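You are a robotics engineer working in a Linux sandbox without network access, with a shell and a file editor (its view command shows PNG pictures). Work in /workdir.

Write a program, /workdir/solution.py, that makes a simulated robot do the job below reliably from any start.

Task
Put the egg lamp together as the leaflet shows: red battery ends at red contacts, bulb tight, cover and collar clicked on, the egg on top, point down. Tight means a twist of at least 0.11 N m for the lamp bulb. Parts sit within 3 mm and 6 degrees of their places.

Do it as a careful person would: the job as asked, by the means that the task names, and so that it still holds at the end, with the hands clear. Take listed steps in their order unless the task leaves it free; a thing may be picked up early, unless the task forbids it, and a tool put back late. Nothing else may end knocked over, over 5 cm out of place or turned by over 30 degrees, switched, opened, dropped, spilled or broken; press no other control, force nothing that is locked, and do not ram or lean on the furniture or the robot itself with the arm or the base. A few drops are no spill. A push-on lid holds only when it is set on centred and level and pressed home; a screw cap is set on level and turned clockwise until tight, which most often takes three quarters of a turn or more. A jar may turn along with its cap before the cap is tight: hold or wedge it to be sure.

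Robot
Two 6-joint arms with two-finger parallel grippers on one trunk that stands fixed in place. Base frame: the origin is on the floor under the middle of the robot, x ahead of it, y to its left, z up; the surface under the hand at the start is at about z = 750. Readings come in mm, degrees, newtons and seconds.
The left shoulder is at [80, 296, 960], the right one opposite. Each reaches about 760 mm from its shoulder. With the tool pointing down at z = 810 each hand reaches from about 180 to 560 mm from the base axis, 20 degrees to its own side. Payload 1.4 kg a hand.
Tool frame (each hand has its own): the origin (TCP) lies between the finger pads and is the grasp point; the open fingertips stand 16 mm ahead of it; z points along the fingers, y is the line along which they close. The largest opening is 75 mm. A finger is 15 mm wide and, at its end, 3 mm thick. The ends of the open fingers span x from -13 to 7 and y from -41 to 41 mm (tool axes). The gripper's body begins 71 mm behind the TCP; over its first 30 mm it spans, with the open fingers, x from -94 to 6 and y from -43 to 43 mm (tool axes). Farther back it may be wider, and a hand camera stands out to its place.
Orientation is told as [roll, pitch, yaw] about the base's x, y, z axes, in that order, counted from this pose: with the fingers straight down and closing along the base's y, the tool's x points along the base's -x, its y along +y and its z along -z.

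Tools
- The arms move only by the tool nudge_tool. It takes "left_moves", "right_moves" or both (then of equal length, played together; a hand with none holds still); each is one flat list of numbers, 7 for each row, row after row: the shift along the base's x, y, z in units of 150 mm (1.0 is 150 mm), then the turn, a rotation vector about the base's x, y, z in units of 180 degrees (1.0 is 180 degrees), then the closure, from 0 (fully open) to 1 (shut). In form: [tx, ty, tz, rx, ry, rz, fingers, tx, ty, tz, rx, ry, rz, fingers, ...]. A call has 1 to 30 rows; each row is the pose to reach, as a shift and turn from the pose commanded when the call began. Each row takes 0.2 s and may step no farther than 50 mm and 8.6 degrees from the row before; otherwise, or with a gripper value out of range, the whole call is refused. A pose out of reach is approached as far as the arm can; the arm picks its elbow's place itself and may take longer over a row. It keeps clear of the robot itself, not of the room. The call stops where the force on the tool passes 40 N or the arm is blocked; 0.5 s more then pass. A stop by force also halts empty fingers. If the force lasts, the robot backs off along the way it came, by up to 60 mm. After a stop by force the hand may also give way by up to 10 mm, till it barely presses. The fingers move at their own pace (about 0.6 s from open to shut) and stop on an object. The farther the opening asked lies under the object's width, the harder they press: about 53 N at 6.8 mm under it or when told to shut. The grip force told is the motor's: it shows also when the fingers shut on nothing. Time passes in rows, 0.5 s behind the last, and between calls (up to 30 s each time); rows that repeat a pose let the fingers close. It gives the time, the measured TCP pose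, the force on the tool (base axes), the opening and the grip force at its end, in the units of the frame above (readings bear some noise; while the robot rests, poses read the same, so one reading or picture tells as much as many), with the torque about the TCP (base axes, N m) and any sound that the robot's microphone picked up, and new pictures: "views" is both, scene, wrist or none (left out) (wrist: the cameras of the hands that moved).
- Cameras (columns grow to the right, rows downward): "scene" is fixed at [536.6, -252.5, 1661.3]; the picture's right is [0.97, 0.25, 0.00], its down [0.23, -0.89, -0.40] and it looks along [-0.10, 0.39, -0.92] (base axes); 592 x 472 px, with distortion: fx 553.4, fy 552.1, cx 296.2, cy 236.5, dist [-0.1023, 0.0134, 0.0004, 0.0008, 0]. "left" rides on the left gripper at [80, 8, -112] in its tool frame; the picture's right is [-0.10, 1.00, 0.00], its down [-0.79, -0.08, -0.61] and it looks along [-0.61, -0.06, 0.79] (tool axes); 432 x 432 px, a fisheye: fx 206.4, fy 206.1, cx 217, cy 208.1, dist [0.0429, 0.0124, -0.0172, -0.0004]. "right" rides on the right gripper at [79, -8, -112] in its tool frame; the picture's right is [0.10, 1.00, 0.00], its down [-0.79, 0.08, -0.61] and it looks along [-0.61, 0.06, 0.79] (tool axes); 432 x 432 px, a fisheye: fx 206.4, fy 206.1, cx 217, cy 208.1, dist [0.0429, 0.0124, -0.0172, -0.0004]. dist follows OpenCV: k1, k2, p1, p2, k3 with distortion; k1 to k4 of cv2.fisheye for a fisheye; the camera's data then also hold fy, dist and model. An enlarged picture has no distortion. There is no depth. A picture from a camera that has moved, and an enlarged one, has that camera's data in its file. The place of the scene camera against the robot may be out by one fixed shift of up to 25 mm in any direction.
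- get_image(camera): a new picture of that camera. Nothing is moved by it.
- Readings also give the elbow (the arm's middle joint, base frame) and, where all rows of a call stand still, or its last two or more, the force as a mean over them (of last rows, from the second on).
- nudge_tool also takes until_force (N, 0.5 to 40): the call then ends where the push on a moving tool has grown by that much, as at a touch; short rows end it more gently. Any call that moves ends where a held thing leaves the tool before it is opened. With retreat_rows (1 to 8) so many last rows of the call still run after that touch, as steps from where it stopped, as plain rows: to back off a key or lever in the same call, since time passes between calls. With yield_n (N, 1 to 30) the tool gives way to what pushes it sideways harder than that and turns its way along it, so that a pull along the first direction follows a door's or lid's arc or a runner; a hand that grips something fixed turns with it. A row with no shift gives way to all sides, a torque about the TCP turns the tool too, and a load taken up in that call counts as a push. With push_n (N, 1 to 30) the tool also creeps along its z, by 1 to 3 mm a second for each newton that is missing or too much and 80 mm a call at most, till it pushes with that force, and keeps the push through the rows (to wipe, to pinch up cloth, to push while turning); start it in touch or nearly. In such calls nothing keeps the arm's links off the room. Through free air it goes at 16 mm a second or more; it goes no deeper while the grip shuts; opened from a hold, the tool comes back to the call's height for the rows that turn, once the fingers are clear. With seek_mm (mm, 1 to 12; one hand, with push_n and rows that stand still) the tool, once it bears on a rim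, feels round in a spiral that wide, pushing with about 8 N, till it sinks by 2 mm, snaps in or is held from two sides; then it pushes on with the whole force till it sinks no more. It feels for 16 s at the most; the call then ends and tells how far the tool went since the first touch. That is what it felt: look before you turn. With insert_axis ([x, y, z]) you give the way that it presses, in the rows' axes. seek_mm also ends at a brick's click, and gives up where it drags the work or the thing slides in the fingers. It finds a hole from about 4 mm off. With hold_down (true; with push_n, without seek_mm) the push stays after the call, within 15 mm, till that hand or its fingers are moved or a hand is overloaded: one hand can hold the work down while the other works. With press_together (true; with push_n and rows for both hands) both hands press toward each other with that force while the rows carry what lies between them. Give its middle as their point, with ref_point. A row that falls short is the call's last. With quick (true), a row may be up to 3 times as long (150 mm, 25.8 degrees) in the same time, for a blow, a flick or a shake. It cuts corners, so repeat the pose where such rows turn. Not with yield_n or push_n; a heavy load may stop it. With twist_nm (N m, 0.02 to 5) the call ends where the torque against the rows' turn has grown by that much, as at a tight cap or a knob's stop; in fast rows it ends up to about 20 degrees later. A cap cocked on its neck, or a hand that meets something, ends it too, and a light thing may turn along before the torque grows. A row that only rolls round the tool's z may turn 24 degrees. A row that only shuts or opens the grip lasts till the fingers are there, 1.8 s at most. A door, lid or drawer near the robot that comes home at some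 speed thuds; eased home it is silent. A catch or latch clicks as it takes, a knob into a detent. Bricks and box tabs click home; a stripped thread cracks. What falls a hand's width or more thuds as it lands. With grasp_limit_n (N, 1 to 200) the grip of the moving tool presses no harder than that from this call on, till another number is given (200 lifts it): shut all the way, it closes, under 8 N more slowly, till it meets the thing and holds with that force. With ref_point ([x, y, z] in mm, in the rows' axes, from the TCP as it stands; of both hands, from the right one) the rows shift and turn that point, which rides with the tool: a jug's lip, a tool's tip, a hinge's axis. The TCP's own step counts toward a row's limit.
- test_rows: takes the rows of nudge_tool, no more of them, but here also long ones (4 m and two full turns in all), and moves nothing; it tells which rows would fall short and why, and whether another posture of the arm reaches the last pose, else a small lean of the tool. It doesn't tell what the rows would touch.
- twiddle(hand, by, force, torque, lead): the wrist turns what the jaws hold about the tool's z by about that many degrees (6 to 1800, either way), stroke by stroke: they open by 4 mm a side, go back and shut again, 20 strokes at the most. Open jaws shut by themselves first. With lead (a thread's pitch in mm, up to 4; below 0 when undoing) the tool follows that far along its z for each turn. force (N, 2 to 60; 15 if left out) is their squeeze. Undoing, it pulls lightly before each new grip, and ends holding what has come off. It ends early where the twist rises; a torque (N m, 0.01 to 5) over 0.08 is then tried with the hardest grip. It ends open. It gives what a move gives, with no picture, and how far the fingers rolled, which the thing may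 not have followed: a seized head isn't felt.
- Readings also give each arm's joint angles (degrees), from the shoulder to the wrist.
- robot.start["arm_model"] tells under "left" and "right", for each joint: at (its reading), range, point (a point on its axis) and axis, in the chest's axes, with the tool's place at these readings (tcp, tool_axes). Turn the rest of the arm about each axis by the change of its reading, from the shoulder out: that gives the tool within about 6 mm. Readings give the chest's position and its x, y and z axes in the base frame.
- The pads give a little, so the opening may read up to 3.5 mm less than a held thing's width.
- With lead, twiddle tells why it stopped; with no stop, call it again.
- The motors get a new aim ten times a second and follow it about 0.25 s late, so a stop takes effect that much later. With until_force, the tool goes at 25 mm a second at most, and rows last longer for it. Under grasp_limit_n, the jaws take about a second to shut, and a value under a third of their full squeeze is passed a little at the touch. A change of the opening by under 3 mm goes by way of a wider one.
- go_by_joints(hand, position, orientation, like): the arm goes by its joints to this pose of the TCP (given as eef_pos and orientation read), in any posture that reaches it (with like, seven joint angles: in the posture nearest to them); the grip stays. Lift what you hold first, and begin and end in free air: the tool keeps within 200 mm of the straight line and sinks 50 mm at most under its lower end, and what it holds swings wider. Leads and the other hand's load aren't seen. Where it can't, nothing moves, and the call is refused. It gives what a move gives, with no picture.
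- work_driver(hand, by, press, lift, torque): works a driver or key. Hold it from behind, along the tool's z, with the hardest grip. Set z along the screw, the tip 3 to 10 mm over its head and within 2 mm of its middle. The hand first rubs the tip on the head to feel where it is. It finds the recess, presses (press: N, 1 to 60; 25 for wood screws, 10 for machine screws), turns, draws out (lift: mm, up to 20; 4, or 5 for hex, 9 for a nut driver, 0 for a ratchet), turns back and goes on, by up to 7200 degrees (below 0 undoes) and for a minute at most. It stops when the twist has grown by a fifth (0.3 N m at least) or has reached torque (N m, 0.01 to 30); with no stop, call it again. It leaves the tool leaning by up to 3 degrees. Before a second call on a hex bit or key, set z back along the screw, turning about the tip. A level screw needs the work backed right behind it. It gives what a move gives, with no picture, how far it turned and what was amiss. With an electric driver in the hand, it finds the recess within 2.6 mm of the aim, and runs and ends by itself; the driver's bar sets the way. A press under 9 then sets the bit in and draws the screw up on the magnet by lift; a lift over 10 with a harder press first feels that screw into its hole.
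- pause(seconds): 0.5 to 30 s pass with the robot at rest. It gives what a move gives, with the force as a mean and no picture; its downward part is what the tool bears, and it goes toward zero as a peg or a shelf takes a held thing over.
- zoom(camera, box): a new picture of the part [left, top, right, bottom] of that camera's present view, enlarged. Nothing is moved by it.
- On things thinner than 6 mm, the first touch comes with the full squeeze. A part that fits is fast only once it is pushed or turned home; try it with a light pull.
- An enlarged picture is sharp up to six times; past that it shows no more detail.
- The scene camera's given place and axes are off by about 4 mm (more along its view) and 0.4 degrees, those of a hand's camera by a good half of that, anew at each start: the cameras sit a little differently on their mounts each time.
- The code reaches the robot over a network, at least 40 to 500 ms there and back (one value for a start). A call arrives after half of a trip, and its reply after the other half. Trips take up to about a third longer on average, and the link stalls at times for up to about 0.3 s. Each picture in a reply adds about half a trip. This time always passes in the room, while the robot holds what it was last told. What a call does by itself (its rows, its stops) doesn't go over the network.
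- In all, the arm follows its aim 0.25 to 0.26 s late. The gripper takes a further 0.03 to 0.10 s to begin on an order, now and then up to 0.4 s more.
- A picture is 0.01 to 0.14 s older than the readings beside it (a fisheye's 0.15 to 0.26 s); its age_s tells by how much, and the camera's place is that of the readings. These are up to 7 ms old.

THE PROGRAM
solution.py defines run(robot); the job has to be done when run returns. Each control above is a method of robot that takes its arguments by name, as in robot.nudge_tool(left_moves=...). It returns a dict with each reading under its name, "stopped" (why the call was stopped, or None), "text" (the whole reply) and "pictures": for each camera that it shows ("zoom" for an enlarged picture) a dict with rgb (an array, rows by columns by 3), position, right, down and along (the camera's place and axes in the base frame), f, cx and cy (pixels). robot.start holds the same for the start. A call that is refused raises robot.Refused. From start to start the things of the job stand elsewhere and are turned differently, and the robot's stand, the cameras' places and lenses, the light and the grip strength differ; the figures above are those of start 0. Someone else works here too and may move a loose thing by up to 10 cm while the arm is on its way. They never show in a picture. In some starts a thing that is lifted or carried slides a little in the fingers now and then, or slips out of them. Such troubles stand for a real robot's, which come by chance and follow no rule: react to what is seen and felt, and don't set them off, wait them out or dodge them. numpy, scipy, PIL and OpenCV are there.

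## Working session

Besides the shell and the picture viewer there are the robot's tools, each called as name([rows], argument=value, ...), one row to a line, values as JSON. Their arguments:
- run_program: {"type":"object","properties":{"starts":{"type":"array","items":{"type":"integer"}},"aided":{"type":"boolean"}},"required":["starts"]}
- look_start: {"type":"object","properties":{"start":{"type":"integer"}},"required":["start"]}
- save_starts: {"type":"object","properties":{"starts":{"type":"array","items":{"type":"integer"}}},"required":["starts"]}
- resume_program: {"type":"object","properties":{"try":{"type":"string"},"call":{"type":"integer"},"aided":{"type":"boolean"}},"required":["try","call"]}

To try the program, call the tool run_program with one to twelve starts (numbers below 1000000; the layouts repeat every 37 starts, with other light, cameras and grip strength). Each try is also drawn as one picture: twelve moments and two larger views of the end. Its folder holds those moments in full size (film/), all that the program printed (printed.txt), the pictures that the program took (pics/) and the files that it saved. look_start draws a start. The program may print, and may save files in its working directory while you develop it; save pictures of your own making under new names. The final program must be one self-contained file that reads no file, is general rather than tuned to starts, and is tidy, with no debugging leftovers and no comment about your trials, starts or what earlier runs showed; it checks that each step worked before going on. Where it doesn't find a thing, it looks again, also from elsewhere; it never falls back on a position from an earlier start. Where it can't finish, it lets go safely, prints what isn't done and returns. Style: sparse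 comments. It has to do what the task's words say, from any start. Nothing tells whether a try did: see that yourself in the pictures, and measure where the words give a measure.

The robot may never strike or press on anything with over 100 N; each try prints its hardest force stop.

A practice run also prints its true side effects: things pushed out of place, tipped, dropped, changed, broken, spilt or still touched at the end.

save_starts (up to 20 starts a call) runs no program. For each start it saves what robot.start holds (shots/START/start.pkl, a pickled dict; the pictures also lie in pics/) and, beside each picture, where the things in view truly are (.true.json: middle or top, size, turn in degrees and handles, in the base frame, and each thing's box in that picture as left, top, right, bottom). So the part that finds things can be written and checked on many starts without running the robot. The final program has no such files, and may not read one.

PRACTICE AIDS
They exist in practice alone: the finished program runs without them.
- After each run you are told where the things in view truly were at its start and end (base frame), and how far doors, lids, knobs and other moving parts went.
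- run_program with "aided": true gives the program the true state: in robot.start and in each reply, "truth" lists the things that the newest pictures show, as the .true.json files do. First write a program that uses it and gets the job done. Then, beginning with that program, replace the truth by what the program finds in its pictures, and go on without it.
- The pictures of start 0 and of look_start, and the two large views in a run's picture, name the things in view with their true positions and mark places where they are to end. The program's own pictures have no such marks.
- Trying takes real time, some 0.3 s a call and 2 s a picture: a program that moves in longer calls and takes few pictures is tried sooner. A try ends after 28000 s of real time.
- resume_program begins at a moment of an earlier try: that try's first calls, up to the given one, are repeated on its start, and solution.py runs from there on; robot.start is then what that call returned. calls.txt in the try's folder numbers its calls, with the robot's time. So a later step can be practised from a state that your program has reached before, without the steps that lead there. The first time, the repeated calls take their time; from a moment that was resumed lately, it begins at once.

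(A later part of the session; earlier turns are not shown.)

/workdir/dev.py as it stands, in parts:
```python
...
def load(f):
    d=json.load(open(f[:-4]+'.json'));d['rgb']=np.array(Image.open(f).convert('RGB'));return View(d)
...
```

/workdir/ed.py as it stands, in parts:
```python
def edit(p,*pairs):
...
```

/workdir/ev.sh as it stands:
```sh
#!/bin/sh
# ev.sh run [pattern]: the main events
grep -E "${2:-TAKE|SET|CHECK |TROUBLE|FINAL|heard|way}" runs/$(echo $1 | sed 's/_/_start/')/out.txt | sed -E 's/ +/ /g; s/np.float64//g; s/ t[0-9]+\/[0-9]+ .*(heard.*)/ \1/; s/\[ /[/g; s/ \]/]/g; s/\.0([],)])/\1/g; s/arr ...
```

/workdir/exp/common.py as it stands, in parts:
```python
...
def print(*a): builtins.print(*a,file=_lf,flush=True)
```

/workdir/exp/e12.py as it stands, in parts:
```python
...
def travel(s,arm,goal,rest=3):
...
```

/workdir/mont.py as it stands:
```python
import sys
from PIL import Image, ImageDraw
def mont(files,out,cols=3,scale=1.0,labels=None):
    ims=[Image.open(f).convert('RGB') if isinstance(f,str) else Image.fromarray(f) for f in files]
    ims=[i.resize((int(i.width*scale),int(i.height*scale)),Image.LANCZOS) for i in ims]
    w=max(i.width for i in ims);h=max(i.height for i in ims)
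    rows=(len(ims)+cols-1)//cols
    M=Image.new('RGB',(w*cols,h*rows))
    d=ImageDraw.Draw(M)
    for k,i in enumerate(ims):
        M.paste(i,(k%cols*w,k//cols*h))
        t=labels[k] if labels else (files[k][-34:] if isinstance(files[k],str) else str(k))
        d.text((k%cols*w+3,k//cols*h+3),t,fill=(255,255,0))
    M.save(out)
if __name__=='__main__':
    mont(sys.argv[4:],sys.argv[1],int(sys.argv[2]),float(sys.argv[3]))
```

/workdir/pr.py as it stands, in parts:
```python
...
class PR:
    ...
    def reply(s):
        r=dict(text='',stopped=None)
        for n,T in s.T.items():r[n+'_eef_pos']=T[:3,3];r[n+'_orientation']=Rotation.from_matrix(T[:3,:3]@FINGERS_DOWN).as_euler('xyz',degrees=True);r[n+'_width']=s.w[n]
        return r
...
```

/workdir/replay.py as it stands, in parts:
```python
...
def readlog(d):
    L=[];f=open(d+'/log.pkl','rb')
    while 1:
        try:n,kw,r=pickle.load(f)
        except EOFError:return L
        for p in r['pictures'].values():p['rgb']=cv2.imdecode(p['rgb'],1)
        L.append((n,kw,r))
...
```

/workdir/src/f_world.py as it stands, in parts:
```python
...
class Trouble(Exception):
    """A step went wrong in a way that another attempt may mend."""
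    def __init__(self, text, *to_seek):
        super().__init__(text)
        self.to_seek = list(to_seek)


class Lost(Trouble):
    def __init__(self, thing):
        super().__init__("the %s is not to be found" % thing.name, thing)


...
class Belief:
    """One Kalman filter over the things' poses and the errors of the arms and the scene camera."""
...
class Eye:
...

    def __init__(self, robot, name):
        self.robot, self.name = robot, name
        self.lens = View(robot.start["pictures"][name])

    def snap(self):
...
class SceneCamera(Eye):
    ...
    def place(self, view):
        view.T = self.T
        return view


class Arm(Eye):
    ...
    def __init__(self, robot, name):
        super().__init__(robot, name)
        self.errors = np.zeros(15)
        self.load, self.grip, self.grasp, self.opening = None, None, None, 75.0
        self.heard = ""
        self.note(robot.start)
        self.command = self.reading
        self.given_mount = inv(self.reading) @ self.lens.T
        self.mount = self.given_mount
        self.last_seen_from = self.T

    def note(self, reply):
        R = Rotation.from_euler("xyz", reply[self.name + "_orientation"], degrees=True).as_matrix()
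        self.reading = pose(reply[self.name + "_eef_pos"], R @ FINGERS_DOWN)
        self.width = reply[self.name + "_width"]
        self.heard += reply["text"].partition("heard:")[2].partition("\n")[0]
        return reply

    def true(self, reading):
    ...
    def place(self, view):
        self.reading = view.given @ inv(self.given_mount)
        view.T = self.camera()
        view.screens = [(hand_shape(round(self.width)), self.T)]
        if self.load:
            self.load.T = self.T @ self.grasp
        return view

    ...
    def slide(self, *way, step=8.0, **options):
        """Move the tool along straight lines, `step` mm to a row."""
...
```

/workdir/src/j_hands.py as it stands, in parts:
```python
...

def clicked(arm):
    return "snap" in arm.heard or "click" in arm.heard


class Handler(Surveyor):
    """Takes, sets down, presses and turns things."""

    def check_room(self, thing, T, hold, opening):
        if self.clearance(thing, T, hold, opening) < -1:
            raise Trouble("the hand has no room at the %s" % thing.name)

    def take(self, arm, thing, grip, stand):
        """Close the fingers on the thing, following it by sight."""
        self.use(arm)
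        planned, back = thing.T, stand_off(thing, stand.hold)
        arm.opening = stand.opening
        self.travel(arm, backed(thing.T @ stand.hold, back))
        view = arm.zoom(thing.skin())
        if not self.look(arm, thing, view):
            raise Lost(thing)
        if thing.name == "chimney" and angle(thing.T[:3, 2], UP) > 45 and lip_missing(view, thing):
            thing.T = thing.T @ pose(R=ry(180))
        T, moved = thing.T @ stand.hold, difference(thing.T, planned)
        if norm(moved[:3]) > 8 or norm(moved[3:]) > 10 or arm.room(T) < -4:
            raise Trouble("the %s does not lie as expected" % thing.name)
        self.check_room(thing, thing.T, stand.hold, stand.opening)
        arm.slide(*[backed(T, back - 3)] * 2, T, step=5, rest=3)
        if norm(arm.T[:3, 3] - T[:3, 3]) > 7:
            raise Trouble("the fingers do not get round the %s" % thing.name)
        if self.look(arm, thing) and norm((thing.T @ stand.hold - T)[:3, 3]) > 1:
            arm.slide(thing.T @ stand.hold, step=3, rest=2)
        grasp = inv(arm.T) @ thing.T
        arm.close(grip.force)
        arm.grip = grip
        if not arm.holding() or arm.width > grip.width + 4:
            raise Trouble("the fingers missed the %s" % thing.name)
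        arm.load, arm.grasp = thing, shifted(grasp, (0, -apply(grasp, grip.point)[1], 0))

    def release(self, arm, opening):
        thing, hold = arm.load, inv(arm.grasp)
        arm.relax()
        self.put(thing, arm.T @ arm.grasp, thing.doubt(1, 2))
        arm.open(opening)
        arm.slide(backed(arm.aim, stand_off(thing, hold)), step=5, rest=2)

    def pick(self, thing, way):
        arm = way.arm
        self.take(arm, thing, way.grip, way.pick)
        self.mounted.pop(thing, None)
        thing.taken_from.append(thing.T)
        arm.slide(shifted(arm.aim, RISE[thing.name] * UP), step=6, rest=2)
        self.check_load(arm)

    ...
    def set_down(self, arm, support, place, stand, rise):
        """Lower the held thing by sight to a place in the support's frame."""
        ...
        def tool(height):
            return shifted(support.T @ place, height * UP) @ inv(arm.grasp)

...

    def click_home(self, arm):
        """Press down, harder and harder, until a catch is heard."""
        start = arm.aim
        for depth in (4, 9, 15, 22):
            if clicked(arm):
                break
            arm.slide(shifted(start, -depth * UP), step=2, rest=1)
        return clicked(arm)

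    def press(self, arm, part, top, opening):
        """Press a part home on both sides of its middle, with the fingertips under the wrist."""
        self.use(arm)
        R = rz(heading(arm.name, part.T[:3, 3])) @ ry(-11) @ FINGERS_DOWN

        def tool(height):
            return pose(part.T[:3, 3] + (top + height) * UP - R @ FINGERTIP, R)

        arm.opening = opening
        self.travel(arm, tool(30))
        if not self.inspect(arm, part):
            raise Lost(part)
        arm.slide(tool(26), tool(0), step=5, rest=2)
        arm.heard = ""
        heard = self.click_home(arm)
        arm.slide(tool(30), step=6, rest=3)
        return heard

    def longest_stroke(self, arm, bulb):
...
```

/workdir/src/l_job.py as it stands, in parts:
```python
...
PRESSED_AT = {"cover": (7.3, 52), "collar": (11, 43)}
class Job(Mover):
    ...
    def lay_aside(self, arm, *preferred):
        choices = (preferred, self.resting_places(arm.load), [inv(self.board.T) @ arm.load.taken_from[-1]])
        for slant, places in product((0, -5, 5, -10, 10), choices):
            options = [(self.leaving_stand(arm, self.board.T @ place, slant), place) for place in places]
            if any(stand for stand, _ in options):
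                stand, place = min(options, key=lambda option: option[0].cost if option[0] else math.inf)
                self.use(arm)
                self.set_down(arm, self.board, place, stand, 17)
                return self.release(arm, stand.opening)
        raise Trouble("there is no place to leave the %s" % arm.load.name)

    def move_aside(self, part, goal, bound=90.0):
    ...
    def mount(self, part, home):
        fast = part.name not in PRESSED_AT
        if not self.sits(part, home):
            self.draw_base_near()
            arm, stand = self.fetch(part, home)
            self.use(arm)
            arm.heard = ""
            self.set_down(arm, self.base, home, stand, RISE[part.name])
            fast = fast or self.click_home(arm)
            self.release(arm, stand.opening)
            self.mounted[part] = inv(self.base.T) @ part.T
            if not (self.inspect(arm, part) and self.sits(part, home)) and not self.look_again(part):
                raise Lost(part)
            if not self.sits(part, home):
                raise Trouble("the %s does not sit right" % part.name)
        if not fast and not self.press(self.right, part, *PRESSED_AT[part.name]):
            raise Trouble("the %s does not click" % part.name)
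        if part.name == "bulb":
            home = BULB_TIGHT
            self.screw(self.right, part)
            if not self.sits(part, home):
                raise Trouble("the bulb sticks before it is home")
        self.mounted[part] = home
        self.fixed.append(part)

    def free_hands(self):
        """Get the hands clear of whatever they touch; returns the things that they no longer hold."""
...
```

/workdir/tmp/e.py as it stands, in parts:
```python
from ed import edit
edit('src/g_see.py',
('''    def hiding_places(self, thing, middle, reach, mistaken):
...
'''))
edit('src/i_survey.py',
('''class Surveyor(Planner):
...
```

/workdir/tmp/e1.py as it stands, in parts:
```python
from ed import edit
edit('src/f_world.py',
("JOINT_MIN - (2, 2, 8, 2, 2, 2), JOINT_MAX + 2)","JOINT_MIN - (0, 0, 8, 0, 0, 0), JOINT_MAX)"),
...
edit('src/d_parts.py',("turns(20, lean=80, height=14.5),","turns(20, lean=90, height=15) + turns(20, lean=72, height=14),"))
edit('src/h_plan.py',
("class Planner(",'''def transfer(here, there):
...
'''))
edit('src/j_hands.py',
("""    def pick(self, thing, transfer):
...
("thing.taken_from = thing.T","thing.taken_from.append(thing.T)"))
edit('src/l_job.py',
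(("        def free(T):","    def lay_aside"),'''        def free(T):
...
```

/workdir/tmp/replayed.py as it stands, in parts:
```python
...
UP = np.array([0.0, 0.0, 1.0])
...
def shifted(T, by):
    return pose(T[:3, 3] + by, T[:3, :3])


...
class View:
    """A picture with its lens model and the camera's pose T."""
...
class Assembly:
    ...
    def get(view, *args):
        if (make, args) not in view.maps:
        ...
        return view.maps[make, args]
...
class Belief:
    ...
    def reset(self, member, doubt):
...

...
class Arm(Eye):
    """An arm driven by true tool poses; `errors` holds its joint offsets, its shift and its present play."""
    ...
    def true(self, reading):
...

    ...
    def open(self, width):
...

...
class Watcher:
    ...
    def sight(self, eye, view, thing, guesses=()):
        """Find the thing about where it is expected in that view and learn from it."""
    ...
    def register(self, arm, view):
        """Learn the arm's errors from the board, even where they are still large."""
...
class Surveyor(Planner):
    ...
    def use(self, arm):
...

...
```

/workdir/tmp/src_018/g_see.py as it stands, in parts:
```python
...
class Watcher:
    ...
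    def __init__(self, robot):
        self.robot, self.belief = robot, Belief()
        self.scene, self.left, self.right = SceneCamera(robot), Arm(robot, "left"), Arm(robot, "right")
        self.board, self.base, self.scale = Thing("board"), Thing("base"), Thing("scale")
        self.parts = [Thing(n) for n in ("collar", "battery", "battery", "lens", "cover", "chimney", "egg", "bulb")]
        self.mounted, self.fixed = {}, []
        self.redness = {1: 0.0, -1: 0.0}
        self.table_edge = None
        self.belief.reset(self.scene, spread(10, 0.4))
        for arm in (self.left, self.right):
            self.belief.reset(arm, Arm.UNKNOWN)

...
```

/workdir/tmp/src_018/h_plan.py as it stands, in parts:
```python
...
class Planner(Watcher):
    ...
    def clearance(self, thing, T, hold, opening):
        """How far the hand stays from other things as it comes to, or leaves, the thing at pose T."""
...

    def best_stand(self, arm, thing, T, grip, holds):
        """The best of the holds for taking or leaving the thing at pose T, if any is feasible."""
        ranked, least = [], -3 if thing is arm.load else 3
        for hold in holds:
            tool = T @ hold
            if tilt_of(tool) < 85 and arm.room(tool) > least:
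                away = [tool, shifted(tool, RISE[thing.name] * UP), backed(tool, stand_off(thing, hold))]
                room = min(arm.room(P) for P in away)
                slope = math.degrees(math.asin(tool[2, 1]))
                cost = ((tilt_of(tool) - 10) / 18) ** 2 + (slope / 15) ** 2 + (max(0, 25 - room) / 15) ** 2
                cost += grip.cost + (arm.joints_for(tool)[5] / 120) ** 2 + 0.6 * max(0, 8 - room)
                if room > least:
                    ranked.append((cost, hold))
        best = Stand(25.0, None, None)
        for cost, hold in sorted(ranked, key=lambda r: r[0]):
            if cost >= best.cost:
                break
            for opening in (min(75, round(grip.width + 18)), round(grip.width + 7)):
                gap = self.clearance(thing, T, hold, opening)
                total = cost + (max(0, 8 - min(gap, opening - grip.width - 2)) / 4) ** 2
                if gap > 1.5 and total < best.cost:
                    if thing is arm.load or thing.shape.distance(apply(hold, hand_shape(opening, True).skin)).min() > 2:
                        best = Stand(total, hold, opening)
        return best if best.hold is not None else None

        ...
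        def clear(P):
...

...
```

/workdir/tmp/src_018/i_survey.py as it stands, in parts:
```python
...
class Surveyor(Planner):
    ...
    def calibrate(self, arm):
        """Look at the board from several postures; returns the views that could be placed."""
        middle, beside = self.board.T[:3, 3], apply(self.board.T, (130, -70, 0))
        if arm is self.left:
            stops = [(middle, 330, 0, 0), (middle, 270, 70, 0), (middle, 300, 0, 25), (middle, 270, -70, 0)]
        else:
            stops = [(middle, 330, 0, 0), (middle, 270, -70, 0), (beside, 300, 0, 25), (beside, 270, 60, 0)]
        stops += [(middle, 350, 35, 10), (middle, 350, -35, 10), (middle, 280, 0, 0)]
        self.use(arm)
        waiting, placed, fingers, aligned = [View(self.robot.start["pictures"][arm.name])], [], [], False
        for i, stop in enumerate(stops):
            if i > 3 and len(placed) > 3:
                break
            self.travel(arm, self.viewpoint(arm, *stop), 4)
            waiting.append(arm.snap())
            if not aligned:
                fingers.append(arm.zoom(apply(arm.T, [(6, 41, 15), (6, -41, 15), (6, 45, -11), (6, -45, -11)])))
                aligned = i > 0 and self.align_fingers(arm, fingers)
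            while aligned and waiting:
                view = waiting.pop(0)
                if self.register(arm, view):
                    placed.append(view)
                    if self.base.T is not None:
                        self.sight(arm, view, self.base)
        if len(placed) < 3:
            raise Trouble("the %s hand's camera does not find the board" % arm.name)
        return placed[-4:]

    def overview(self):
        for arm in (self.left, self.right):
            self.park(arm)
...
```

```bash
cd /workdir; cat src/a_kin.py | sed -n 1,140p; sed -n 1,150p src/d_parts.py
```

```text
import math
from collections import namedtuple
from functools import lru_cache, partial
from itertools import product, takewhile

import cv2
import numpy as np
from scipy import linalg, ndimage
from scipy.spatial import ConvexHull
from scipy.spatial.transform import Rotation

UP = np.array([0.0, 0.0, 1.0])
FINGERS_DOWN = np.diag([-1.0, 1.0, -1.0])


# ---------------------------------------------------------------- frames

def rot(vector):
    """Rotation matrix of a rotation vector in degrees."""
    return cv2.Rodrigues(np.radians(np.asarray(vector, float)))[0]


def rotvec(R):
    return Rotation.from_matrix(R).as_rotvec(degrees=True)


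def rx(a):
    c, s = math.cos(math.radians(a)), math.sin(math.radians(a))
    return np.array([[1, 0, 0], [0, c, -s], [0, s, c]])


def ry(a):
    c, s = math.cos(math.radians(a)), math.sin(math.radians(a))
    return np.array([[c, 0, s], [0, 1, 0], [-s, 0, c]])


def rz(a):
    c, s = math.cos(math.radians(a)), math.sin(math.radians(a))
    return np.array([[c, -s, 0], [s, c, 0], [0, 0, 1]])


def pose(p=(0, 0, 0), R=None):
    T = np.eye(4)
    T[:3, 3] = p
    if R is not None:
        T[:3, :3] = R
    return T


def inv(T):
    return pose(-T[:3, :3].T @ T[:3, 3], T[:3, :3].T)


def apply(T, points):
    return np.asarray(points, float) @ T[:3, :3].T + T[:3, 3]


def shifted(T, by):
    return pose(T[:3, 3] + by, T[:3, :3])


def unit(v):
    v = np.asarray(v, float)
    return v / (np.linalg.norm(v, axis=-1, keepdims=True) + 1e-12)


def norm(v):
    return float(np.linalg.norm(v))


def yaw_of(T):
    return math.degrees(math.atan2(T[1, 0], T[0, 0]))


def angle(a, b):
    return math.degrees(math.atan2(norm(np.cross(a, b)), float(np.dot(a, b))))


def swing(a, b):
    """The least rotation that takes direction a to direction b."""
    return rot(unit(np.cross(a, b)) * angle(a, b))


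def between(A, B, t):
    turn = rotvec(B[:3, :3] @ A[:3, :3].T)
    return pose(A[:3, 3] + t * (B[:3, 3] - A[:3, 3]), rot(turn * t) @ A[:3, :3])


# ---------------------------------------------------------------- arm kinematics

SIDE = {"left": -1.0, "right": 1.0}
JOINT_MIN = np.array([-147.0, -87, 38, -87, 3, -117])  # a nearly straight elbow does not hold its pose
JOINT_MAX = np.array([172.0, 117, 174, 87, 177, 117])
UPPER_ARM = 264.0
FOREARM = np.array([245.0, 0, 60])
WRIST_DROP = 74.0
HAND = np.array([-44.0, 0, -166.3])


def shoulder(hand):
    return np.array([60.0, -300.0 * SIDE[hand], 960.0])


def chain(hand, q):
    """Points and axes of the six joints, and the tool's pose."""
    s = SIDE[hand]
    p0 = shoulder(hand)
    R0 = rz(s * q[0])
    p1 = p0 + 20 * R0[:, 0]
    p2 = p1 + UPPER_ARM * (R0 @ ry(q[1]))[:, 2]
    p3 = p2 + R0 @ ry(q[1] + q[2] - 90) @ FOREARM
    R3 = R0 @ ry(q[1] + q[2] + q[3] - 180)
    p4 = p3 - WRIST_DROP * R3[:, 2]
    R5 = R3 @ rx(-s * (q[4] - 90)) @ rz(-s * q[5])
    axes = [s * UP, R0[:, 1], R0[:, 1], R0[:, 1], -s * R3[:, 0], -s * R5[:, 2]]
    return np.array([p0, p1, p2, p3, p4, p4]), np.array(axes), pose(p4 + R5 @ HAND, R5 @ FINGERS_DOWN)


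def forward(hand, q):
    return chain(hand, q)[2]


def inverse(hand, T):
    """Elbow-up joint angles for a tool pose; beyond the arm's length the elbow is straight."""
    s = SIDE[hand]
    R5 = T[:3, :3] @ FINGERS_DOWN
    w = T[:3, 3] - R5 @ HAND - shoulder(hand)
    a0 = math.degrees(math.atan2(w[1], w[0]))
    M = rz(-a0) @ R5
    pitch = math.atan2(M[0, 2], M[2, 2])
    a4 = math.degrees(math.asin(max(-1.0, min(1.0, -M[1, 2]))))
    a5 = math.degrees(math.atan2(M[1, 0], M[1, 1]))
    r = math.hypot(w[0], w[1]) - 20 + WRIST_DROP * math.sin(pitch)
    z = w[2] + WRIST_DROP * math.cos(pitch)
    fore = norm(FOREARM)
    c = max(-1.0, min(1.0, (r * r + z * z - UPPER_ARM ** 2 - fore ** 2) / (2 * UPPER_ARM * fore)))
    bend = math.acos(c)
    q1 = math.degrees(math.atan2(r, z) - math.atan2(fore * math.sin(bend), UPPER_ARM + fore * c))
    q2 = math.degrees(bend + math.atan2(FOREARM[2], FOREARM[0]))
    return np.array([s * a0, q1, q2, math.degrees(pitch) + 180 - q1 - q2, 90 - s * a4, -s * a5])


# ---------------------------------------------------------------- the things' shapes, in mm

TABLE = 750.0
BOARD_TOP = 8.0
EGG_RING = np.array([80.0, -100, 0])
EGG_LYING = 76
PLATE = 28.0
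SOCKET = np.array([42.0, 0, 0])
BOSS_TOP = 47.0
EGG_SEAT = 120.0
BAY_X, BAY_Y = -42.0, 22.0


def ring(r, z):
    return circle(r, z, r)[0]


def base_shape():
    solids = [Block((-85, -57.5, 3), (85, 57.5, PLATE), 3.0),
              Turned([(7.5, PLATE), (23.5, PLATE), (23.5, 44), (21.5, BOSS_TOP), (9.4, BOSS_TOP), (7.5, 44)],
                     [(21.5, BOSS_TOP), (9.4, BOSS_TOP)], SOCKET)]
    lines = []
    for bay in (1, -1):
        y = bay * BAY_Y
        minus, plus = np.array([BAY_X + bay * 8.2, y + 4.2, PLATE]), np.array([BAY_X - bay * 7.9, y, PLATE])
        for end in (1, -1):
            solids.append(Block((BAY_X + end * 27, y - 7, PLATE), (BAY_X + end * 28.7, y + 7, 49.2), drawn=end != bay))
            x = BAY_X + end * 17
            solids.append(Block((x - 1.4, y - 13.7, PLATE), (x + 1.4, y + 13.7, PLATE + 1.8)))
            lines.append([minus + (-5, end * 2.65, 0), minus + (5, end * 2.65, 0)])
            lines.append([minus + (end * 5.3, -2, 0), minus + (end * 5.3, 2, 0)])
            for side in (1, -1):
                solids.append(Block((x - 1.4, y + side * 13.7, PLATE), (x + 1.4, y + side * 16.4, 44)))
                lines.append([plus + (side * 2, 1.07 + end * 1.4, 0), plus + (side * 5.5, 1.07 + end * 1.4, 0)])
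                lines.append([plus + (end * 1.4, side * 2, 0), plus + (end * 1.4, side * 5.5, 0)])
    return Shape(solids, lines, 3.0, [("teal", [(x, y, PLATE) for x in (-76, 0, 76) for y in (-49, 49)])])


def board_shape():
    solids = [Block((-125, -155, 0), (125, 155, BOARD_TOP), 0.6), Block((-125, 147.4, BOARD_TOP), (125, 155, 30), 0.6),
              Turned([(7, 8), (10.5, 8), (10.5, 20), (7, 20)], [(10.5, 20), (7, 20)], (5, -110, 0)),
              Turned([(14, 8), (20.5, 8), (20.5, 21), (17.5, 21), (14, 17)], [(20.5, 21), (17.5, 21)], EGG_RING)]
    for x in (-97, -63):
        for y in (-133.2, -102.8, -73.2, -42.8):
            solids.append(Block((x - 1.6, y - 1.2, BOARD_TOP), (x + 1.6, y + 1.2, 24), drawn=False))
    wood = [(x, y, BOARD_TOP) for x in (-110, -37, 37, 110) for y in (-140, -70, 0, 70, 135)]
    return Shape(solids, step=4.0, paints=[("wood", wood)])


def scale_shape():
    lines = [[(s * 85, -90, 16), (s * 85, 90, 16)] for s in (1, -1)]
    lines += [[(-65, s * 110, 16), (65, s * 110, 16)] for s in (1, -1)]
    return Shape([Block((-85, -110, 0), (85, 110, 16), drawn=False)], lines, 8.0, [("plain", ring(70, 18))])


def battery_shape():
    cell = Turned([(0, -25), (12.3, -25), (13, -24.1), (13, 22.8), (0, 22.8)], [(12.3, -25), (13, 8), (13, 22.8)])
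    nub = Turned([(0, 22.8), (3, 22.8), (3, 25), (0, 25)], drawn=False)
    return Shape([cell, nub], paints=[("red", ring(9, 19)), ("plain", ring(6, -13))])


def cover_shape():
    box, handle = Block((-33.4, -43.5, -26), (33.4, 43.5, 7.3), 1.0), Block((-6, -21.5, 6), (6, 21.5, 26), 2.0)
    return Shape([box, handle], paints=[("plain", ring(28, 7))])


def bulb_shape():
    thread = Turned([(0, -26.5), (5.6, -26.5), (6.5, -25), (6.5, -8.5), (0, -8.5)])
    glass = Turned([(0, -8.5), (7.6, -8.5), (15, 1.5), (15, 16.5), (11, 23.5), (0, 26.5)])
    return Shape([thread, glass], step=1.5, paints=[("plain", ring(8, 13))])


def chimney_shape():
    wall = [(27, -39), (27, 39), (25.5, 39), (24.3, 35), (24.3, 28), (19, 28), (19, 25), (24.5, 25), (24.5, -39)]
    return Shape([Turned(wall, [(27, 39), (19, 28)])])


def lens_shape():
    body = [(23.5, -11), (23.5, 11), (18.2, 11), (18.2, 0.5), (0, 0.5), (0, -11)]
    return Shape([Turned(body, [(23.5, 11), (18.2, 11), (18.2, 0.5)])], paints=[("brass", ring(21, 10))])


def collar_shape():
    wall = [(28, -11), (28, 11), (18.1, 11), (12.5, 5), (12.5, 1), (24.3, 1), (24.3, -11)]
    return Shape([Turned(wall, [(28, 11), (18.1, 11), (12.5, 5)])], paints=[("red", ring(23, 10))])


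def egg_shape():
    t = np.linspace(0, np.pi, 33)
    shell = Turned(np.c_[22.7 * np.sin(t) * (1 + 0.105 * np.cos(t)), 31 * np.cos(t)])
    return Shape([shell], paints=[("plain", ring(15, 3))])


def turns(step, period=360, lean=0, height=0.0):
    """A way to rest, as (rotation, height of the middle) for every heading."""
    return [(rz(a) @ ry(lean), height) for a in np.arange(0, period, step)]


def upright(height, lean=0):
    return turns(360, 360, lean, height)


Kind = namedtuple("Kind", "shape rests step lean", defaults=(5.0, 5.0))
KINDS = {
    "board": Kind(board_shape(), [turns(5)], 10.0, 0.02),
    "base": Kind(base_shape(), [turns(8)], 6.0, 0.02),
    "scale": Kind(scale_shape(), [turns(7.5, 180)], 8.0, 0.02),
    "battery": Kind(battery_shape(), [turns(20, lean=90, height=15), upright(25) + upright(25, 180)], 4.0, 1.0),
    "cover": Kind(cover_shape(), [turns(15, 180, height=26)]),
    "bulb": Kind(bulb_shape(), [upright(26.5), turns(20, lean=90, height=15) + turns(20, lean=72, height=14),
                                turns(30, lean=122, height=21) + turns(45, lean=157, height=26)], 4.0, 1.5),
    "chimney": Kind(chimney_shape(), [upright(39), turns(15, lean=90, height=27)]),
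    "lens": Kind(lens_shape(), [upright(11)], 4.0),
    "collar": Kind(collar_shape(), [upright(11)]),
    "egg": Kind(egg_shape(), [upright(31), turns(30, lean=EGG_LYING, height=22)]),
}

TRUNK = Block((-200, -480, 600), (172, 480, 845))
FINGER = [(16, -7, 3.0), (-10.8, -28, 7.8), (-47, -66, 22.9), (-71, -90, 23.5)]


def finger_section(back, thick):
    return (6, 0), (6, thick), (back / 2, 0.8 * thick), (back, 0.4 * thick), (back, 0)


@lru_cache(None)
def hand_shape(width, whole=False):
    """The gripper in the tool's frame; the whole hand also has its motor and camera, with room to spare."""
    solids = [Block((-94, -50, -120), (8, 50, -66))]
    for s in (1, -1):
        slices = [[(x, s * (width / 2 + y), z) for x, y in finger_section(back, thick)] for z, back, thick in FINGER]
        solids += map(Hull, slices, slices[1:], (3, 9, 14))
    if whole:
        solids += [Block((-98, -54, -200), (10, 54, -62)), Block((10, -20, -145), (57, 20, -105)),
                   Block((57, -34, -152), (116, 34, -93))]
    return Shape(solids)


def finger_edges(width):
    w, lines = width / 2, []
    for s in (1, -1):
        knuckle = (6, s * (w + 7.8), -10.8)
        lines += [[(6, s * (w + 3.1), 15), knuckle], [knuckle, (6, s * (w + 22.9), -47)],
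                  [(5, s * w, 16), (-7, s * w, 16)], [(-7, s * w, 16), (-18, s * w, 0)]]
        lines += [[(6, s * (w + 0.2), 16), (6, s * (w + 2.3), 16)]] * 3
    return Shape([], lines)
```

```bash
cd /workdir; ./py replay.py runs/020_start67 own 21-25 "sight" ; grep -h "register False" runs/01[5-9]*/out.txt runs/020*/out.txt -c | sort | uniq -c; grep -c "register False" runs/01[5-9]*/out.txt runs/020*/out.txt | grep -v ":0"
```

```text
stopped (26, 'nudge_tool')
     47 0
      1 2
      1 49
runs/017_start52/out.txt:2
runs/020_start67/out.txt:49
```

View /workdir/tmp/a.png

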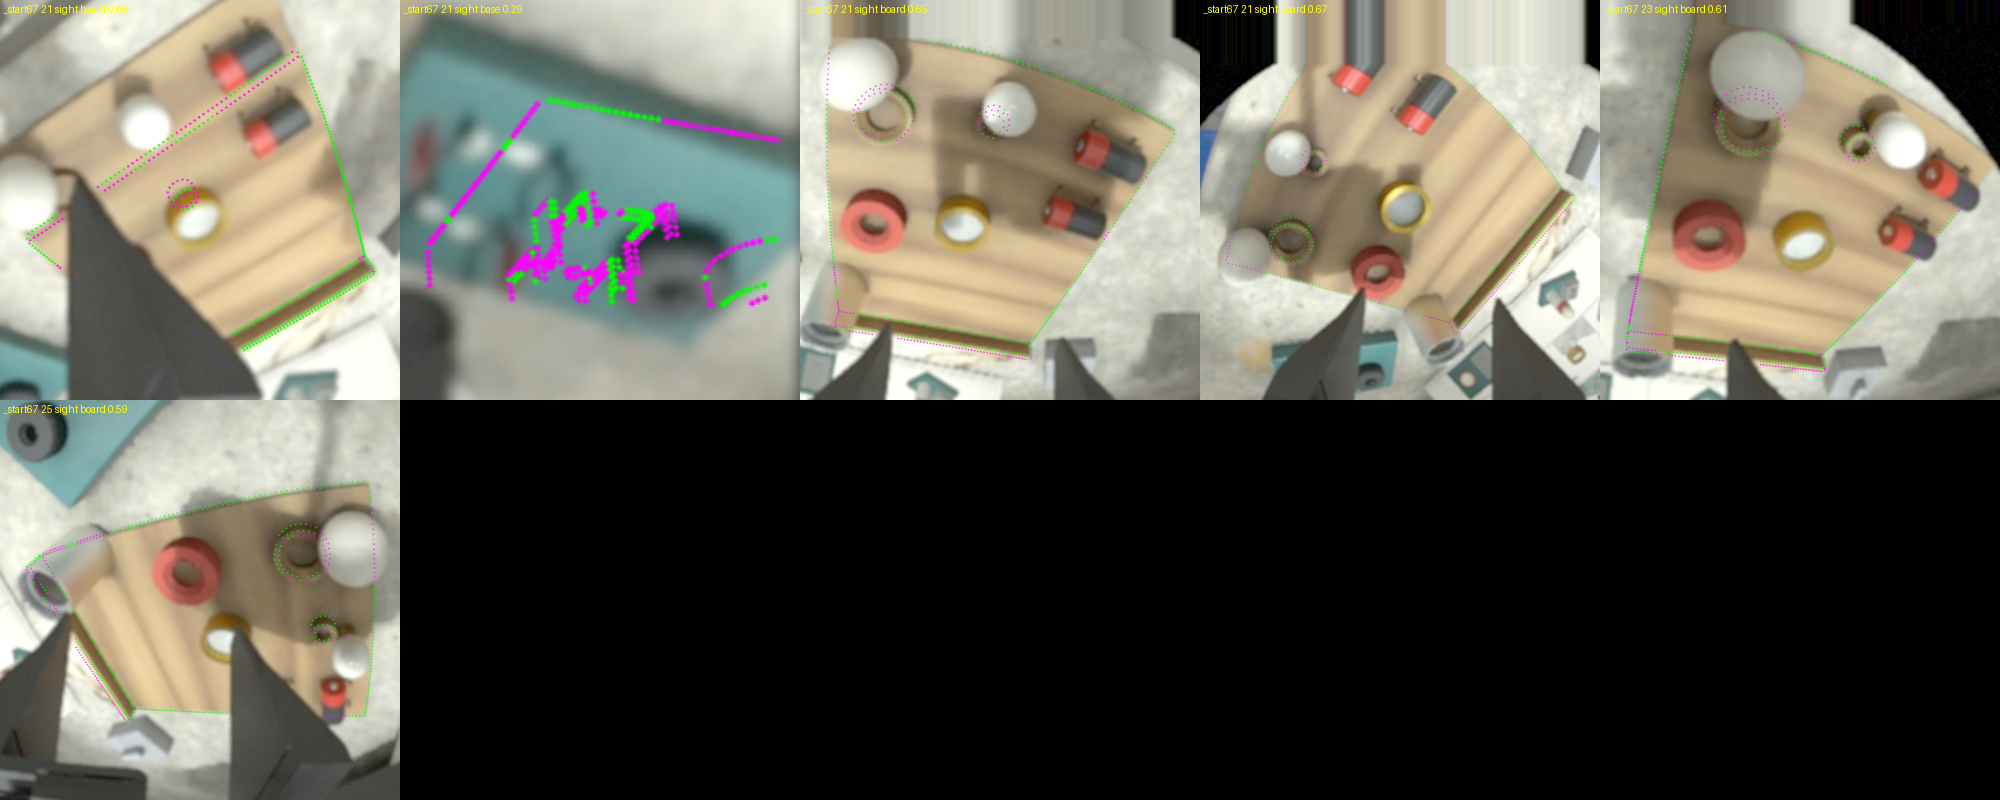

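```bash
cd /workdir; ./ev.sh 017_52 "register|sight .* board" 150 | head -24; cat ed.py; cat t10.py | head -80; ./py - <<'EOF'
import json,glob,math
for s in range(32):
    f=sorted(glob.glob(f'shots/{s}/pics/*scene*.true.json'))
    if not f: continue
    T=json.load(open(f[0]));T=T if isinstance(T,list) else T.get('things',T)
    d={t['name'].split()[-1]:t for t in T}
    b,a=d['board'],d['base']
    print(s,b['centre'][:2],b['yaw'],a['centre'][:2],a['yaw'],round(math.hypot(a['centre'][0]-60,a['centre'][1]+300)))
EOF
```

```text
 3 sight scene board True [0.78, 0.78, 0.77] d[0. 0. -0.1 0. -0.1 -0.] |err [0. 0. 0.] tilt 0.0 true [438, 65, 765] t0 y-41.0
 9 sight left board True [0.61, 0.61, 0.59] d[23. -15.9 -1.8 -1.8 0.9 2.6] |err [0. 0. 0.] tilt 0.0 true [438, 65, 765] t0 y-41.0
 9 register True nofit [0.6 -1.6 0.7 0.8 2. -2.1 -16.4 6.7 -1. -0. 0. -0. 0. -0. -0.]
 9 sight left board True [0.73, 0.73, 0.73] d[1.4 0.7 4.6 -0.1 0.1 0.] |err [0. -0. 0.] tilt 0.0 true [438, 65, 765] t0 y-41.0
 9 register True nofit [0.5 0.3 -0.4 0.1 2.1 -2.1 -24.8 9.7 2.8 0.1 -0.1 -0.2 0. -0. -0.]
 9 sight left board True [0.67, 0.67, 0.67] d[-16.8 -1.3 0.4 -0.2 -6. 6.1] |err [0. 0. 0.] tilt 0.0 true [438, 65, 765] t0 y-41.0
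 9 register True nofit [0.4 0.4 0.5 -1. 2.2 -2.3 -27.5 9.1 7.7 -0.2 0.3 0. 0.1 0. -0.]
 11 sight left board True [0.67, 0.67, 0.67] d[-12.6 -13.4 1.5 5.6 -5.8 2.7] |err [-0. 0. 0.] tilt 0.0 true [438, 65, 765] t0 y-41.0
 11 register True nofit [0.1 0.1 0.5 -0.7 2.3 -2.5 -27. 6.5 5.6 0.2 0.5 -0.7 0.1 -0. 0.1]
 13 sight left board True [0.66, 0.66, 0.66] d[0.4 0.8 0.4 0. -0. -0.] |err [0. -0. 0.] tilt 0.0 true [438, 65, 765] t0 y-41.0
 13 register True nofit [0.1 0.2 0.6 -0.9 2.3 -2.5 -27.8 6.2 6.3 -0.1 -0.4 -0.3 -0. 0. 0.]
 20 sight right board True [0.65, 0.65, 0.65] d[3.8 0.2 -8.9 2.9 -0. -0.3] |err [-0. 0. 0.] tilt 0.0 true [438, 65, 765] t0 y-41.0
 20 register True nofit [1.1 2.5 0.3 3.7 -0.6 -2.4 16.1 25.2 20.5 0. 0.1 0. -0. 0. 0.]
 20 sight right board False [0.62, 0.62, 0.49] d[-2. -4. 6.1 2.4 0.8 -1.] |err [-0. -0. 0.] tilt 0.0 true [438, 65, 765] t0 y-41.0
 20 register False nofit [3. 1. 2.2 1.8 1.9 0.7 3.2 27.9 24.6 0. 0. 0. -0. -0. 0.]
 20 sight right board True [0.68, 0.68, 0.52] d[0.9 0.4 3.5 2.4 1.6 -1.] |err [0. 0. 0.] tilt 0.0 true [438, 65, 765] t0 y-41.0
 20 register True nofit [1. 0.7 2.2 2.3 1.3 -1.5 2.8 34.1 22.4 0.5 -1.6 -0.3 0.1 0. 0.1]
 22 sight right board False [0.62, 0.62, 0.61] d[-2.2 -2.3 11.4 -2.8 -2.9 -1.1] |err [0. 0. 0.] tilt 0.0 true [438, 65, 765] t0 y-41.0
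 22 register False nofit [0.6 0.8 -0.2 4.5 0.9 -1.7 1.4 33.4 11.5 0. -0.2 -0.1 0. 0. -0.]
 24 sight right board True [0.65, 0.65, 0.64] d[2.8 6.7 1.6 -3.1 2.2 -0.3] |err [0. -0. 0.] tilt 0.0 true [438, 65, 765] t0 y-41.0
 24 register True nofit [0. 0.8 -2.8 6.6 0.7 -2.6 -2.9 31.9 0.9 0.1 -2.9 1.8 0.2 -0.1 0.3]
 26 sight right board True [0.65, 0.64, 0.64] d[0.7 -7.1 2.2 -1.9 0.5 -0.6] |err [0. 0. 0.] tilt 0.0 true [438, 65, 765] t0 y-41.0
 26 register True nofit [0.2 1.5 -6.5 8.5 -0. -2.6 -8.4 22.5 -14.5 -0.6 0.4 -0.9 0.7 -0. 0.4]
def edit(p,*pairs):
    s=open(p).read()
    for a,b in pairs:
        if isinstance(a,tuple):
            i=s.index(a[0]);j=s.index(a[1],i) if a[1] else len(s);s=s[:i]+b+s[j:]
        else:
            assert a in s,(p,a);s=s.replace(a,b)
    open(p,'w').write(s)
# the whole job's planning on shuffled layouts, with ideal hands
import sys
from dev import *
from t3 import world
def flat(th):return abs(th.T[2,2])>.9
def sim(seed):
    rng=np.random.default_rng(seed);j=world(seed%20);out=[]
    B=j.board.T;n=rng.normal
    N=pose((rng.uniform(385,495),np.clip(n(118,42),50,245),750),rz(np.clip(n(-45,6),-60,-33)))
    D=pose(N[:3,3]-B[:3,3])
    for p in j.parts:
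        if p.T is None:return
        p.T=(N@inv(B) if p.T[2,3]>775 or p.name!='egg' else D)@p.T
    j.board.T=N
    for th in(j.base,j.scale):
        if th.T is not None:th.T=D@th.T
    j.table_edge=D@j.table_edge
    for th in [j.base]+[p for p in j.parts if p.name in('collar','lens','cover','chimney')]:
        old=th.T
        for k in range(30):
            th.T=pose(old[:3,3]+np.r_[n(0,20,2),0],rz(rng.uniform(0,360)));s=th.skin()
            if j.gap(s[s[:,2]>(764 if th is not j.base else 755)],th)>(4.5 if th is not j.base else 4.9):break
        else: th.T=old
    if seed>=1000:
        turn=rng.choice([0,0,-45,-45,-90]);p={0:(rng.uniform(480,560),rng.uniform(0,200)),-45:(rng.uniform(420,520),rng.uniform(-330,150)),-90:(rng.uniform(420,520),rng.uniform(-200,0))}[turn]
        M=pose((*p,0),rz(turn))@pose(-N[:3,3]*(1,1,0));N=M@N;j.table_edge=M@j.table_edge;out.append(f'turn{turn}')
        for th in j.others():th.T=M@th.T
    for a in(j.left,j.right):a.errors[:6]=n(0,1.5,6)
    def jig(T,a=1.5):return pose(T[:3,3]+np.r_[n(0,1.5,2),0],rz(n(0,a))@T[:3,:3])
    def take(arm,th,grip,stand):
        out.append(f'{th.name[:3]}{arm.name[0]}:{stand.cost:.0f}');arm.load,arm.grip=th,grip;arm.grasp=inv(stand.hold)
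        if th is not j.base:arm.grasp=stepped(arm.grasp,n(0,(1,.2,1,.7,2,.7)))
    def set_down(arm,sup,place,stand,rise):
        out[-1]+=f'>{stand.cost:.0f}';arm.load.T=jig(sup.T@place)
        if sup is j.board and arm.load.name=='battery' and not flat(arm.load):arm.load.T[2,3]-=2
    def release(arm,o):arm.load=None
    def slide(a,*way,**k):j.base.T=jig(way[-1]@a.grasp,4);j.carry_mounted()
    def screw(arm,b):out.append('sw%d'%j.longest_stroke(arm,b)[1]);j.mounted[b]=BULB_TIGHT
    j.take,j.set_down,j.release,j.screw=take,set_down,release,screw
    j.use=j.check_load=lambda *a:0;j.search=j.click_home=j.inspect=j.look_again=lambda *a:1
    j.sits=lambda p,h:p in j.mounted
    j.left.slide=lambda *w,**k:j.left.load is j.base and slide(j.left,*w);j.right.slide=lambda *w,**k:j.right.load is j.base and slide(j.right,*w);j.left.snap=j.right.snap=lambda:0
    t0=time.time()
    try:
        j.draw_base_near()
        for p,h in j.steps():j.mount(p,h);j.carry_mounted()
    except Trouble as t:out.append('FAILED '+str(t))
    print(seed,N[:2,3].round(),*out,'t%.0f'%(time.time()-t0),flush=True);return j
if __name__=='__main__':
    for s in range(int(sys.argv[1]),int(sys.argv[2])):sim(s)
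0 [400.0, 128.0] -43.0 [619.0, -14.0] 12.0 628
1 [402.0, 116.0] -46.0 [642.0, -62.0] -142.0 629
2 [408.0, 127.0] -44.0 [540.0, -84.0] 56.0 526
3 [424.0, 154.0] -58.0 [658.0, -38.0] -144.0 653
4 [422.0, 114.0] -44.0 [642.0, -97.0] 29.0 616
5 [446.0, 120.0] -34.0 [652.0, -78.0] 128.0 632
6 [408.0, 111.0] -43.0 [634.0, -54.0] 34.0 624
7 [397.0, 63.0] -47.0 [653.0, -72.0] -102.0 635
8 [437.0, 89.0] -43.0 [695.0, -25.0] -19.0 692
9 [447.0, 128.0] -37.0 [682.0, -31.0] 18.0 678
10 [460.0, 104.0] -59.0 [668.0, -84.0] -134.0 645
11 [457.0, 59.0] -42.0 [643.0, -142.0] -108.0 604
12 [495.0, 134.0] -45.0 [708.0, -8.0] 34.0 711
13 [429.0, 234.0] -44.0 [598.0, 13.0] 164.0 622
14 [460.0, 99.0] -45.0 [646.0, -102.0] -160.0 619
15 [438.0, 66.0] -41.0 [591.0, -92.0] 47.0 570
16 [417.0, 192.0] -36.0 [602.0, -1.0] 71.0 619
17 [429.0, 95.0] -48.0 [679.0, -50.0] 162.0 668
18 [384.0, 97.0] -45.0 [595.0, -75.0] -120.0 580
19 [389.0, 99.0] -45.0 [608.0, -43.0] 166.0 605
```

```bash
cd /workdir; cp -r src tmp/src_020; cat > e_.py <<'EOF'
from ed import edit
edit('src/i_survey.py',
('''        waiting, placed, fingers, aligned = [View(self.robot.start["pictures"][arm.name])], [], [], False
''','''        waiting, placed, fingers, aligned = [], [], [], False
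'''),
('''                view = waiting.pop(0)
                if self.register(arm, view):
                    placed.append(view)
                    if self.base.T is not None:
                        self.sight(arm, view, self.base)
''','''                view = waiting.pop(0)
                if not placed:
                    arm.errors[:] = 0
                    self.belief.reset(arm, Arm.UNKNOWN)
                if self.register(arm, view):
                    placed.append(view)
                    if self.base.T is not None:
                        self.sight(arm, view, self.base)
                elif len(placed) == 1:
                    placed.clear()  # of two views that disagree, either may be wrong
'''))
edit('src/h_plan.py',
('''        ranked, least = [], -3 if thing is arm.load else 3
''','''        ranked, (least, narrowest) = [], (-3, -1) if thing is arm.load else (3, 1.5)
'''),
('if gap > 1.5 and total','if gap > narrowest and total'))
edit('src/j_hands.py',
('''    def check_room(self, thing, T, hold, opening):
        if self.clearance(thing, T, hold, opening) < -1:
''','''    def check_room(self, thing, T, hold, opening):
        if self.clearance(thing, T, hold, opening) < -2:
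'''))
edit('src/l_job.py',
('''            fast = fast or self.click_home(arm)
            self.release(arm, stand.opening)
''','''            if not fast:
                self.click_home(arm)
            self.release(arm, stand.opening)
            fast = fast or clicked(arm)
'''))
EOF
./py e_.py; grep -h "heard:" runs/01[0-9]*/out.txt runs/020*/out.txt | sed -E 's/.*heard: ?//' | cut -c1-40 | sort | uniq -c | sort -rn | head; ./py - <<'EOF'
from replay import readlog
import collections
c=collections.Counter()
for d in ('runs/020_start133','runs/020_start58'):
    for n,kw,r in readlog(d):
        if 'heard' in r['text']: c[n]+=1
        if n in('zoom','get_image') and not c['p'+n]: c['p'+n]=1;print(r['text'][:300],list(r))
print(c)
EOF
```

```text
    135 snap
     20 thud
      2 pop
      1 thud, thud, thud
      1 thud, thud
taken ['stopped', 'text', 'taken', 'truth', 'pictures']
2.31 times; it has an f, cx and cy of its own ['stopped', 'text', '2.31 times; it has an f, cx and cy of its own', 'truth', 'pictures']
Counter({'nudge_tool': 2, 'pget_image': 1, 'pzoom': 1})
```

```bash
cd /workdir; cat > e_.py <<'EOF'
from ed import edit
edit('src/f_world.py',
('''    def __init__(self, robot, name):
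        super().__init__(robot, name)
        self.errors = np.zeros(15)
''','''    def __init__(self, robot, name, sounds):
        super().__init__(robot, name)
        self.errors, self.sounds = np.zeros(15), sounds
'''),
('''        self.heard = ""
''','''        self.picked_at = None
'''),
('''        self.heard += reply["text"].partition("heard:")[2].partition("\\n")[0]
''','''        self.sounds += reply["text"].partition("heard:")[2].partition("\\n")[0].replace(",", " ").split()
'''))
edit('src/g_see.py',
('''        self.robot, self.belief = robot, Belief()
        self.scene, self.left, self.right = SceneCamera(robot), Arm(robot, "left"), Arm(robot, "right")
''','''        self.belief, self.scene, self.sounds = Belief(), SceneCamera(robot), []
        self.left, self.right = Arm(robot, "left", self.sounds), Arm(robot, "right", self.sounds)
'''))
edit('src/j_hands.py',
('''def clicked(arm):
    return "snap" in arm.heard or "click" in arm.heard


''',''),
('''        thing.taken_from.append(thing.T)
''','''        thing.taken_from.append(thing.T)
        arm.picked_at = arm.aim
'''),
('''    def click_home(self, arm):
''','''    def clicked(self):
        """Whether a catch has taken, and not let go again, since the last part was put in place."""
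        catches = [sound for sound in self.sounds if sound in ("snap", "click", "pop")]
        return bool(catches) and catches[-1] != "pop"

    def click_home(self, arm):
'''),
('''            if clicked(arm):
                break
            arm.slide(shifted(start, -depth * UP), step=2, rest=1)
        return clicked(arm)
''','''            if not self.clicked():
                arm.slide(shifted(start, -depth * UP), step=2, rest=1)
'''),
('''        arm.heard = ""
        heard = self.click_home(arm)
        arm.slide(tool(30), step=6, rest=3)
        return heard
''','''        self.click_home(arm)
        arm.slide(tool(30), step=6, rest=3)
        if not self.clicked():
            raise Trouble("the %s does not click" % part.name)
'''))
edit('src/l_job.py',
('''        raise Trouble("there is no place to leave the %s" % arm.load.name)
''','''        self.put_back(arm)

    def put_back(self, arm):
        self.travel(arm, shifted(arm.picked_at, 20 * UP))
        arm.slide(arm.picked_at, step=3, rest=2)
        self.release(arm, arm.width + 8)
'''),
('''        for slant, places in product((0, -5, 5, -10, 10), choices):
''','''        self.use(arm)
        for slant, places in product((0, -5, 5, -10, 10), choices):
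'''),
('''                self.use(arm)
                self.set_down(arm, self.board, place, stand, 17)
                return self.release(arm, stand.opening)
''','''                self.set_down(arm, self.board, place, stand, 17)
                self.release(arm, stand.opening)
                return
'''),
('''        fast = part.name not in PRESSED_AT
''',''),
('''            arm.heard = ""
''','''            self.sounds.clear()
'''),
('''            if not fast:
                self.click_home(arm)
''','''            if part.name in PRESSED_AT:
                self.click_home(arm)
'''),
('''            fast = fast or clicked(arm)
''',''),
('''        if not fast and not self.press(self.right, part, *PRESSED_AT[part.name]):
            raise Trouble("the %s does not click" % part.name)
''','''        if part.name in PRESSED_AT and not self.clicked():
            self.press(self.right, part, *PRESSED_AT[part.name])
'''),
('''        self.fixed.append(part)
''','''        self.fixed.append(part)
        self.sounds.clear()
'''))
EOF
./py e_.py; grep -n "self.robot\|\.heard" src/[g-l]*.py exp/harness.py exp/e8.py exp/e10.py exp/e12.py t3.py pr.py; ./mk.sh e8; ./py replay.py runs/020_start67 new:e8 ; grep -E "register|TROUBLE|search" tmp/out.txt | cut -c1-150
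```

```text
stopped (27, 'nudge_tool')
   3 search base 0.753048434975913 [0.75] d[ 0.8  1.5 -0.4 -0.1 -0.  -3.9] |err [1.9 1.7 0.5] tilt 0.0 true [603.0, 24.0, 774.0] t0 y68.0
   9 register True nofit [ 0.2 -0.3  0.3  0.7  1.3 -3.9  0.6 16.7  1.8  0.   0.   0.   0.  -0.  -0. ]
   9 register True nofit [ 0.  -1.1  1.2  0.7  1.4 -4.1  3.2 13.8  0.1 -0.1 -0.1 -0.1  0.   0.1 -0. ]
   11 register True nofit [-0.  -0.2  0.8  0.4  1.5 -4.1  1.3 13.5  4.3 -0.2  0.2  0.2  0.   0.   0.1]
   13 register True nofit [-0.1 -0.4  1.   0.4  1.5 -4.2  1.4 12.9  3.8  0.1  0.4  0.1 -0.  -0.1  0.1]
   21 register True nofit [-0.2  1.   0.7  1.7  0.2  2.2  5.2 17.5  8.8  0.   0.   0.  -0.   0.  -0. ]
   21 register True nofit [ 1.4  1.4  1.   1.   1.4  3.7 15.1  8.7 13.9  0.2 -0.2  0.2 -0.  -0.2 -0. ]
   23 register True nofit [ 0.8 -1.   3.   1.4  1.1  3.2 14.1 17.9  3.1 -1.3  0.4 -0.5  0.1  0.1  0.1]
   25 register True nofit [ 0.4 -1.9  4.   1.2  1.   2.8 11.9 22.2  0.4 -1.1  0.2 -1.1 -0.   0.1  0. ]
   25 search scale 0.9372632988604599 [0.94] d[-3.  -4.3 -1.5 -0.1 -0.3  0.1] |err [ 4.4  2.6 -0. ] tilt 0.0 true [742.0, -134.0, 759.0] t0 y-45.0
   25 search collar 0.7769705709949731 [0.78] d[ 1.5 -1.4  0.7 -0.2  0.7 -8.1] |err [ 0.9 -0.1  0.7] tilt 0.7 true [468.0, 130.0, 769.0] t0 y-46.0
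   25 search battery 0.6784522749762602 [0.68, 0.67, 0.47] d[ 0.4  0.6  1.2  0.3  0.3 -6.5] |err [ 0.6 -1.3  0.2] tilt 90.4 true [277.0, 168.0, 774.0]
   25 search battery 0.6733408964542685 [0.67, 0.47, 0.4] d[-0.2  1.7  1.6 -0.1 -0.  -6.3] |err [ 0.7 -1.9  0.6] tilt 89.9 true [320.0, 210.0, 774.0] 
   25 search lens 0.674247782446477 [0.67, 0.36, 0.32] d[ 1.3 -1.7  1.3 -0.3 -0.5 11.2] |err [ 0.4 -0.7  1.3] tilt 0.6 true [406.0, 174.0, 769.0] t0 y
   25 search cover 0.7510984444759773 [0.75] d[ 0.3 -1.2  1.7  0.7 -0.3  6.4] |err [-1.3 -1.3  1.7] tilt 0.8 true [407.0, 446.0, 776.0] t0 y156.0
   25 search chimney 0.6590181151147398 [0.66, 0.66, 0.62] d[-1.6 -2.9 -1.7 -0.6  2.1 -4.7] |err [-0.5  0.  -1.7] tilt 2.2 true [561.0, 169.0, 797.0] 
   25 search egg 0.755239794971728 [0.76] d[-2.1  1.   1.4 -1.9  0.8 10.2] |err [ 1.7 -0.1  1.4] tilt 2.1 true [382.0, 30.0, 789.0] t0 y164.0
   25 search bulb 0.6941771538400388 [0.69, 0.52, 0.49] d[1.6 0.2 1.7 0.  0.9 6.2] |err [ 1.2 -1.4  2.2] tilt 0.9 true [322.0, 100.0, 784.0] t0 y-92.0
```

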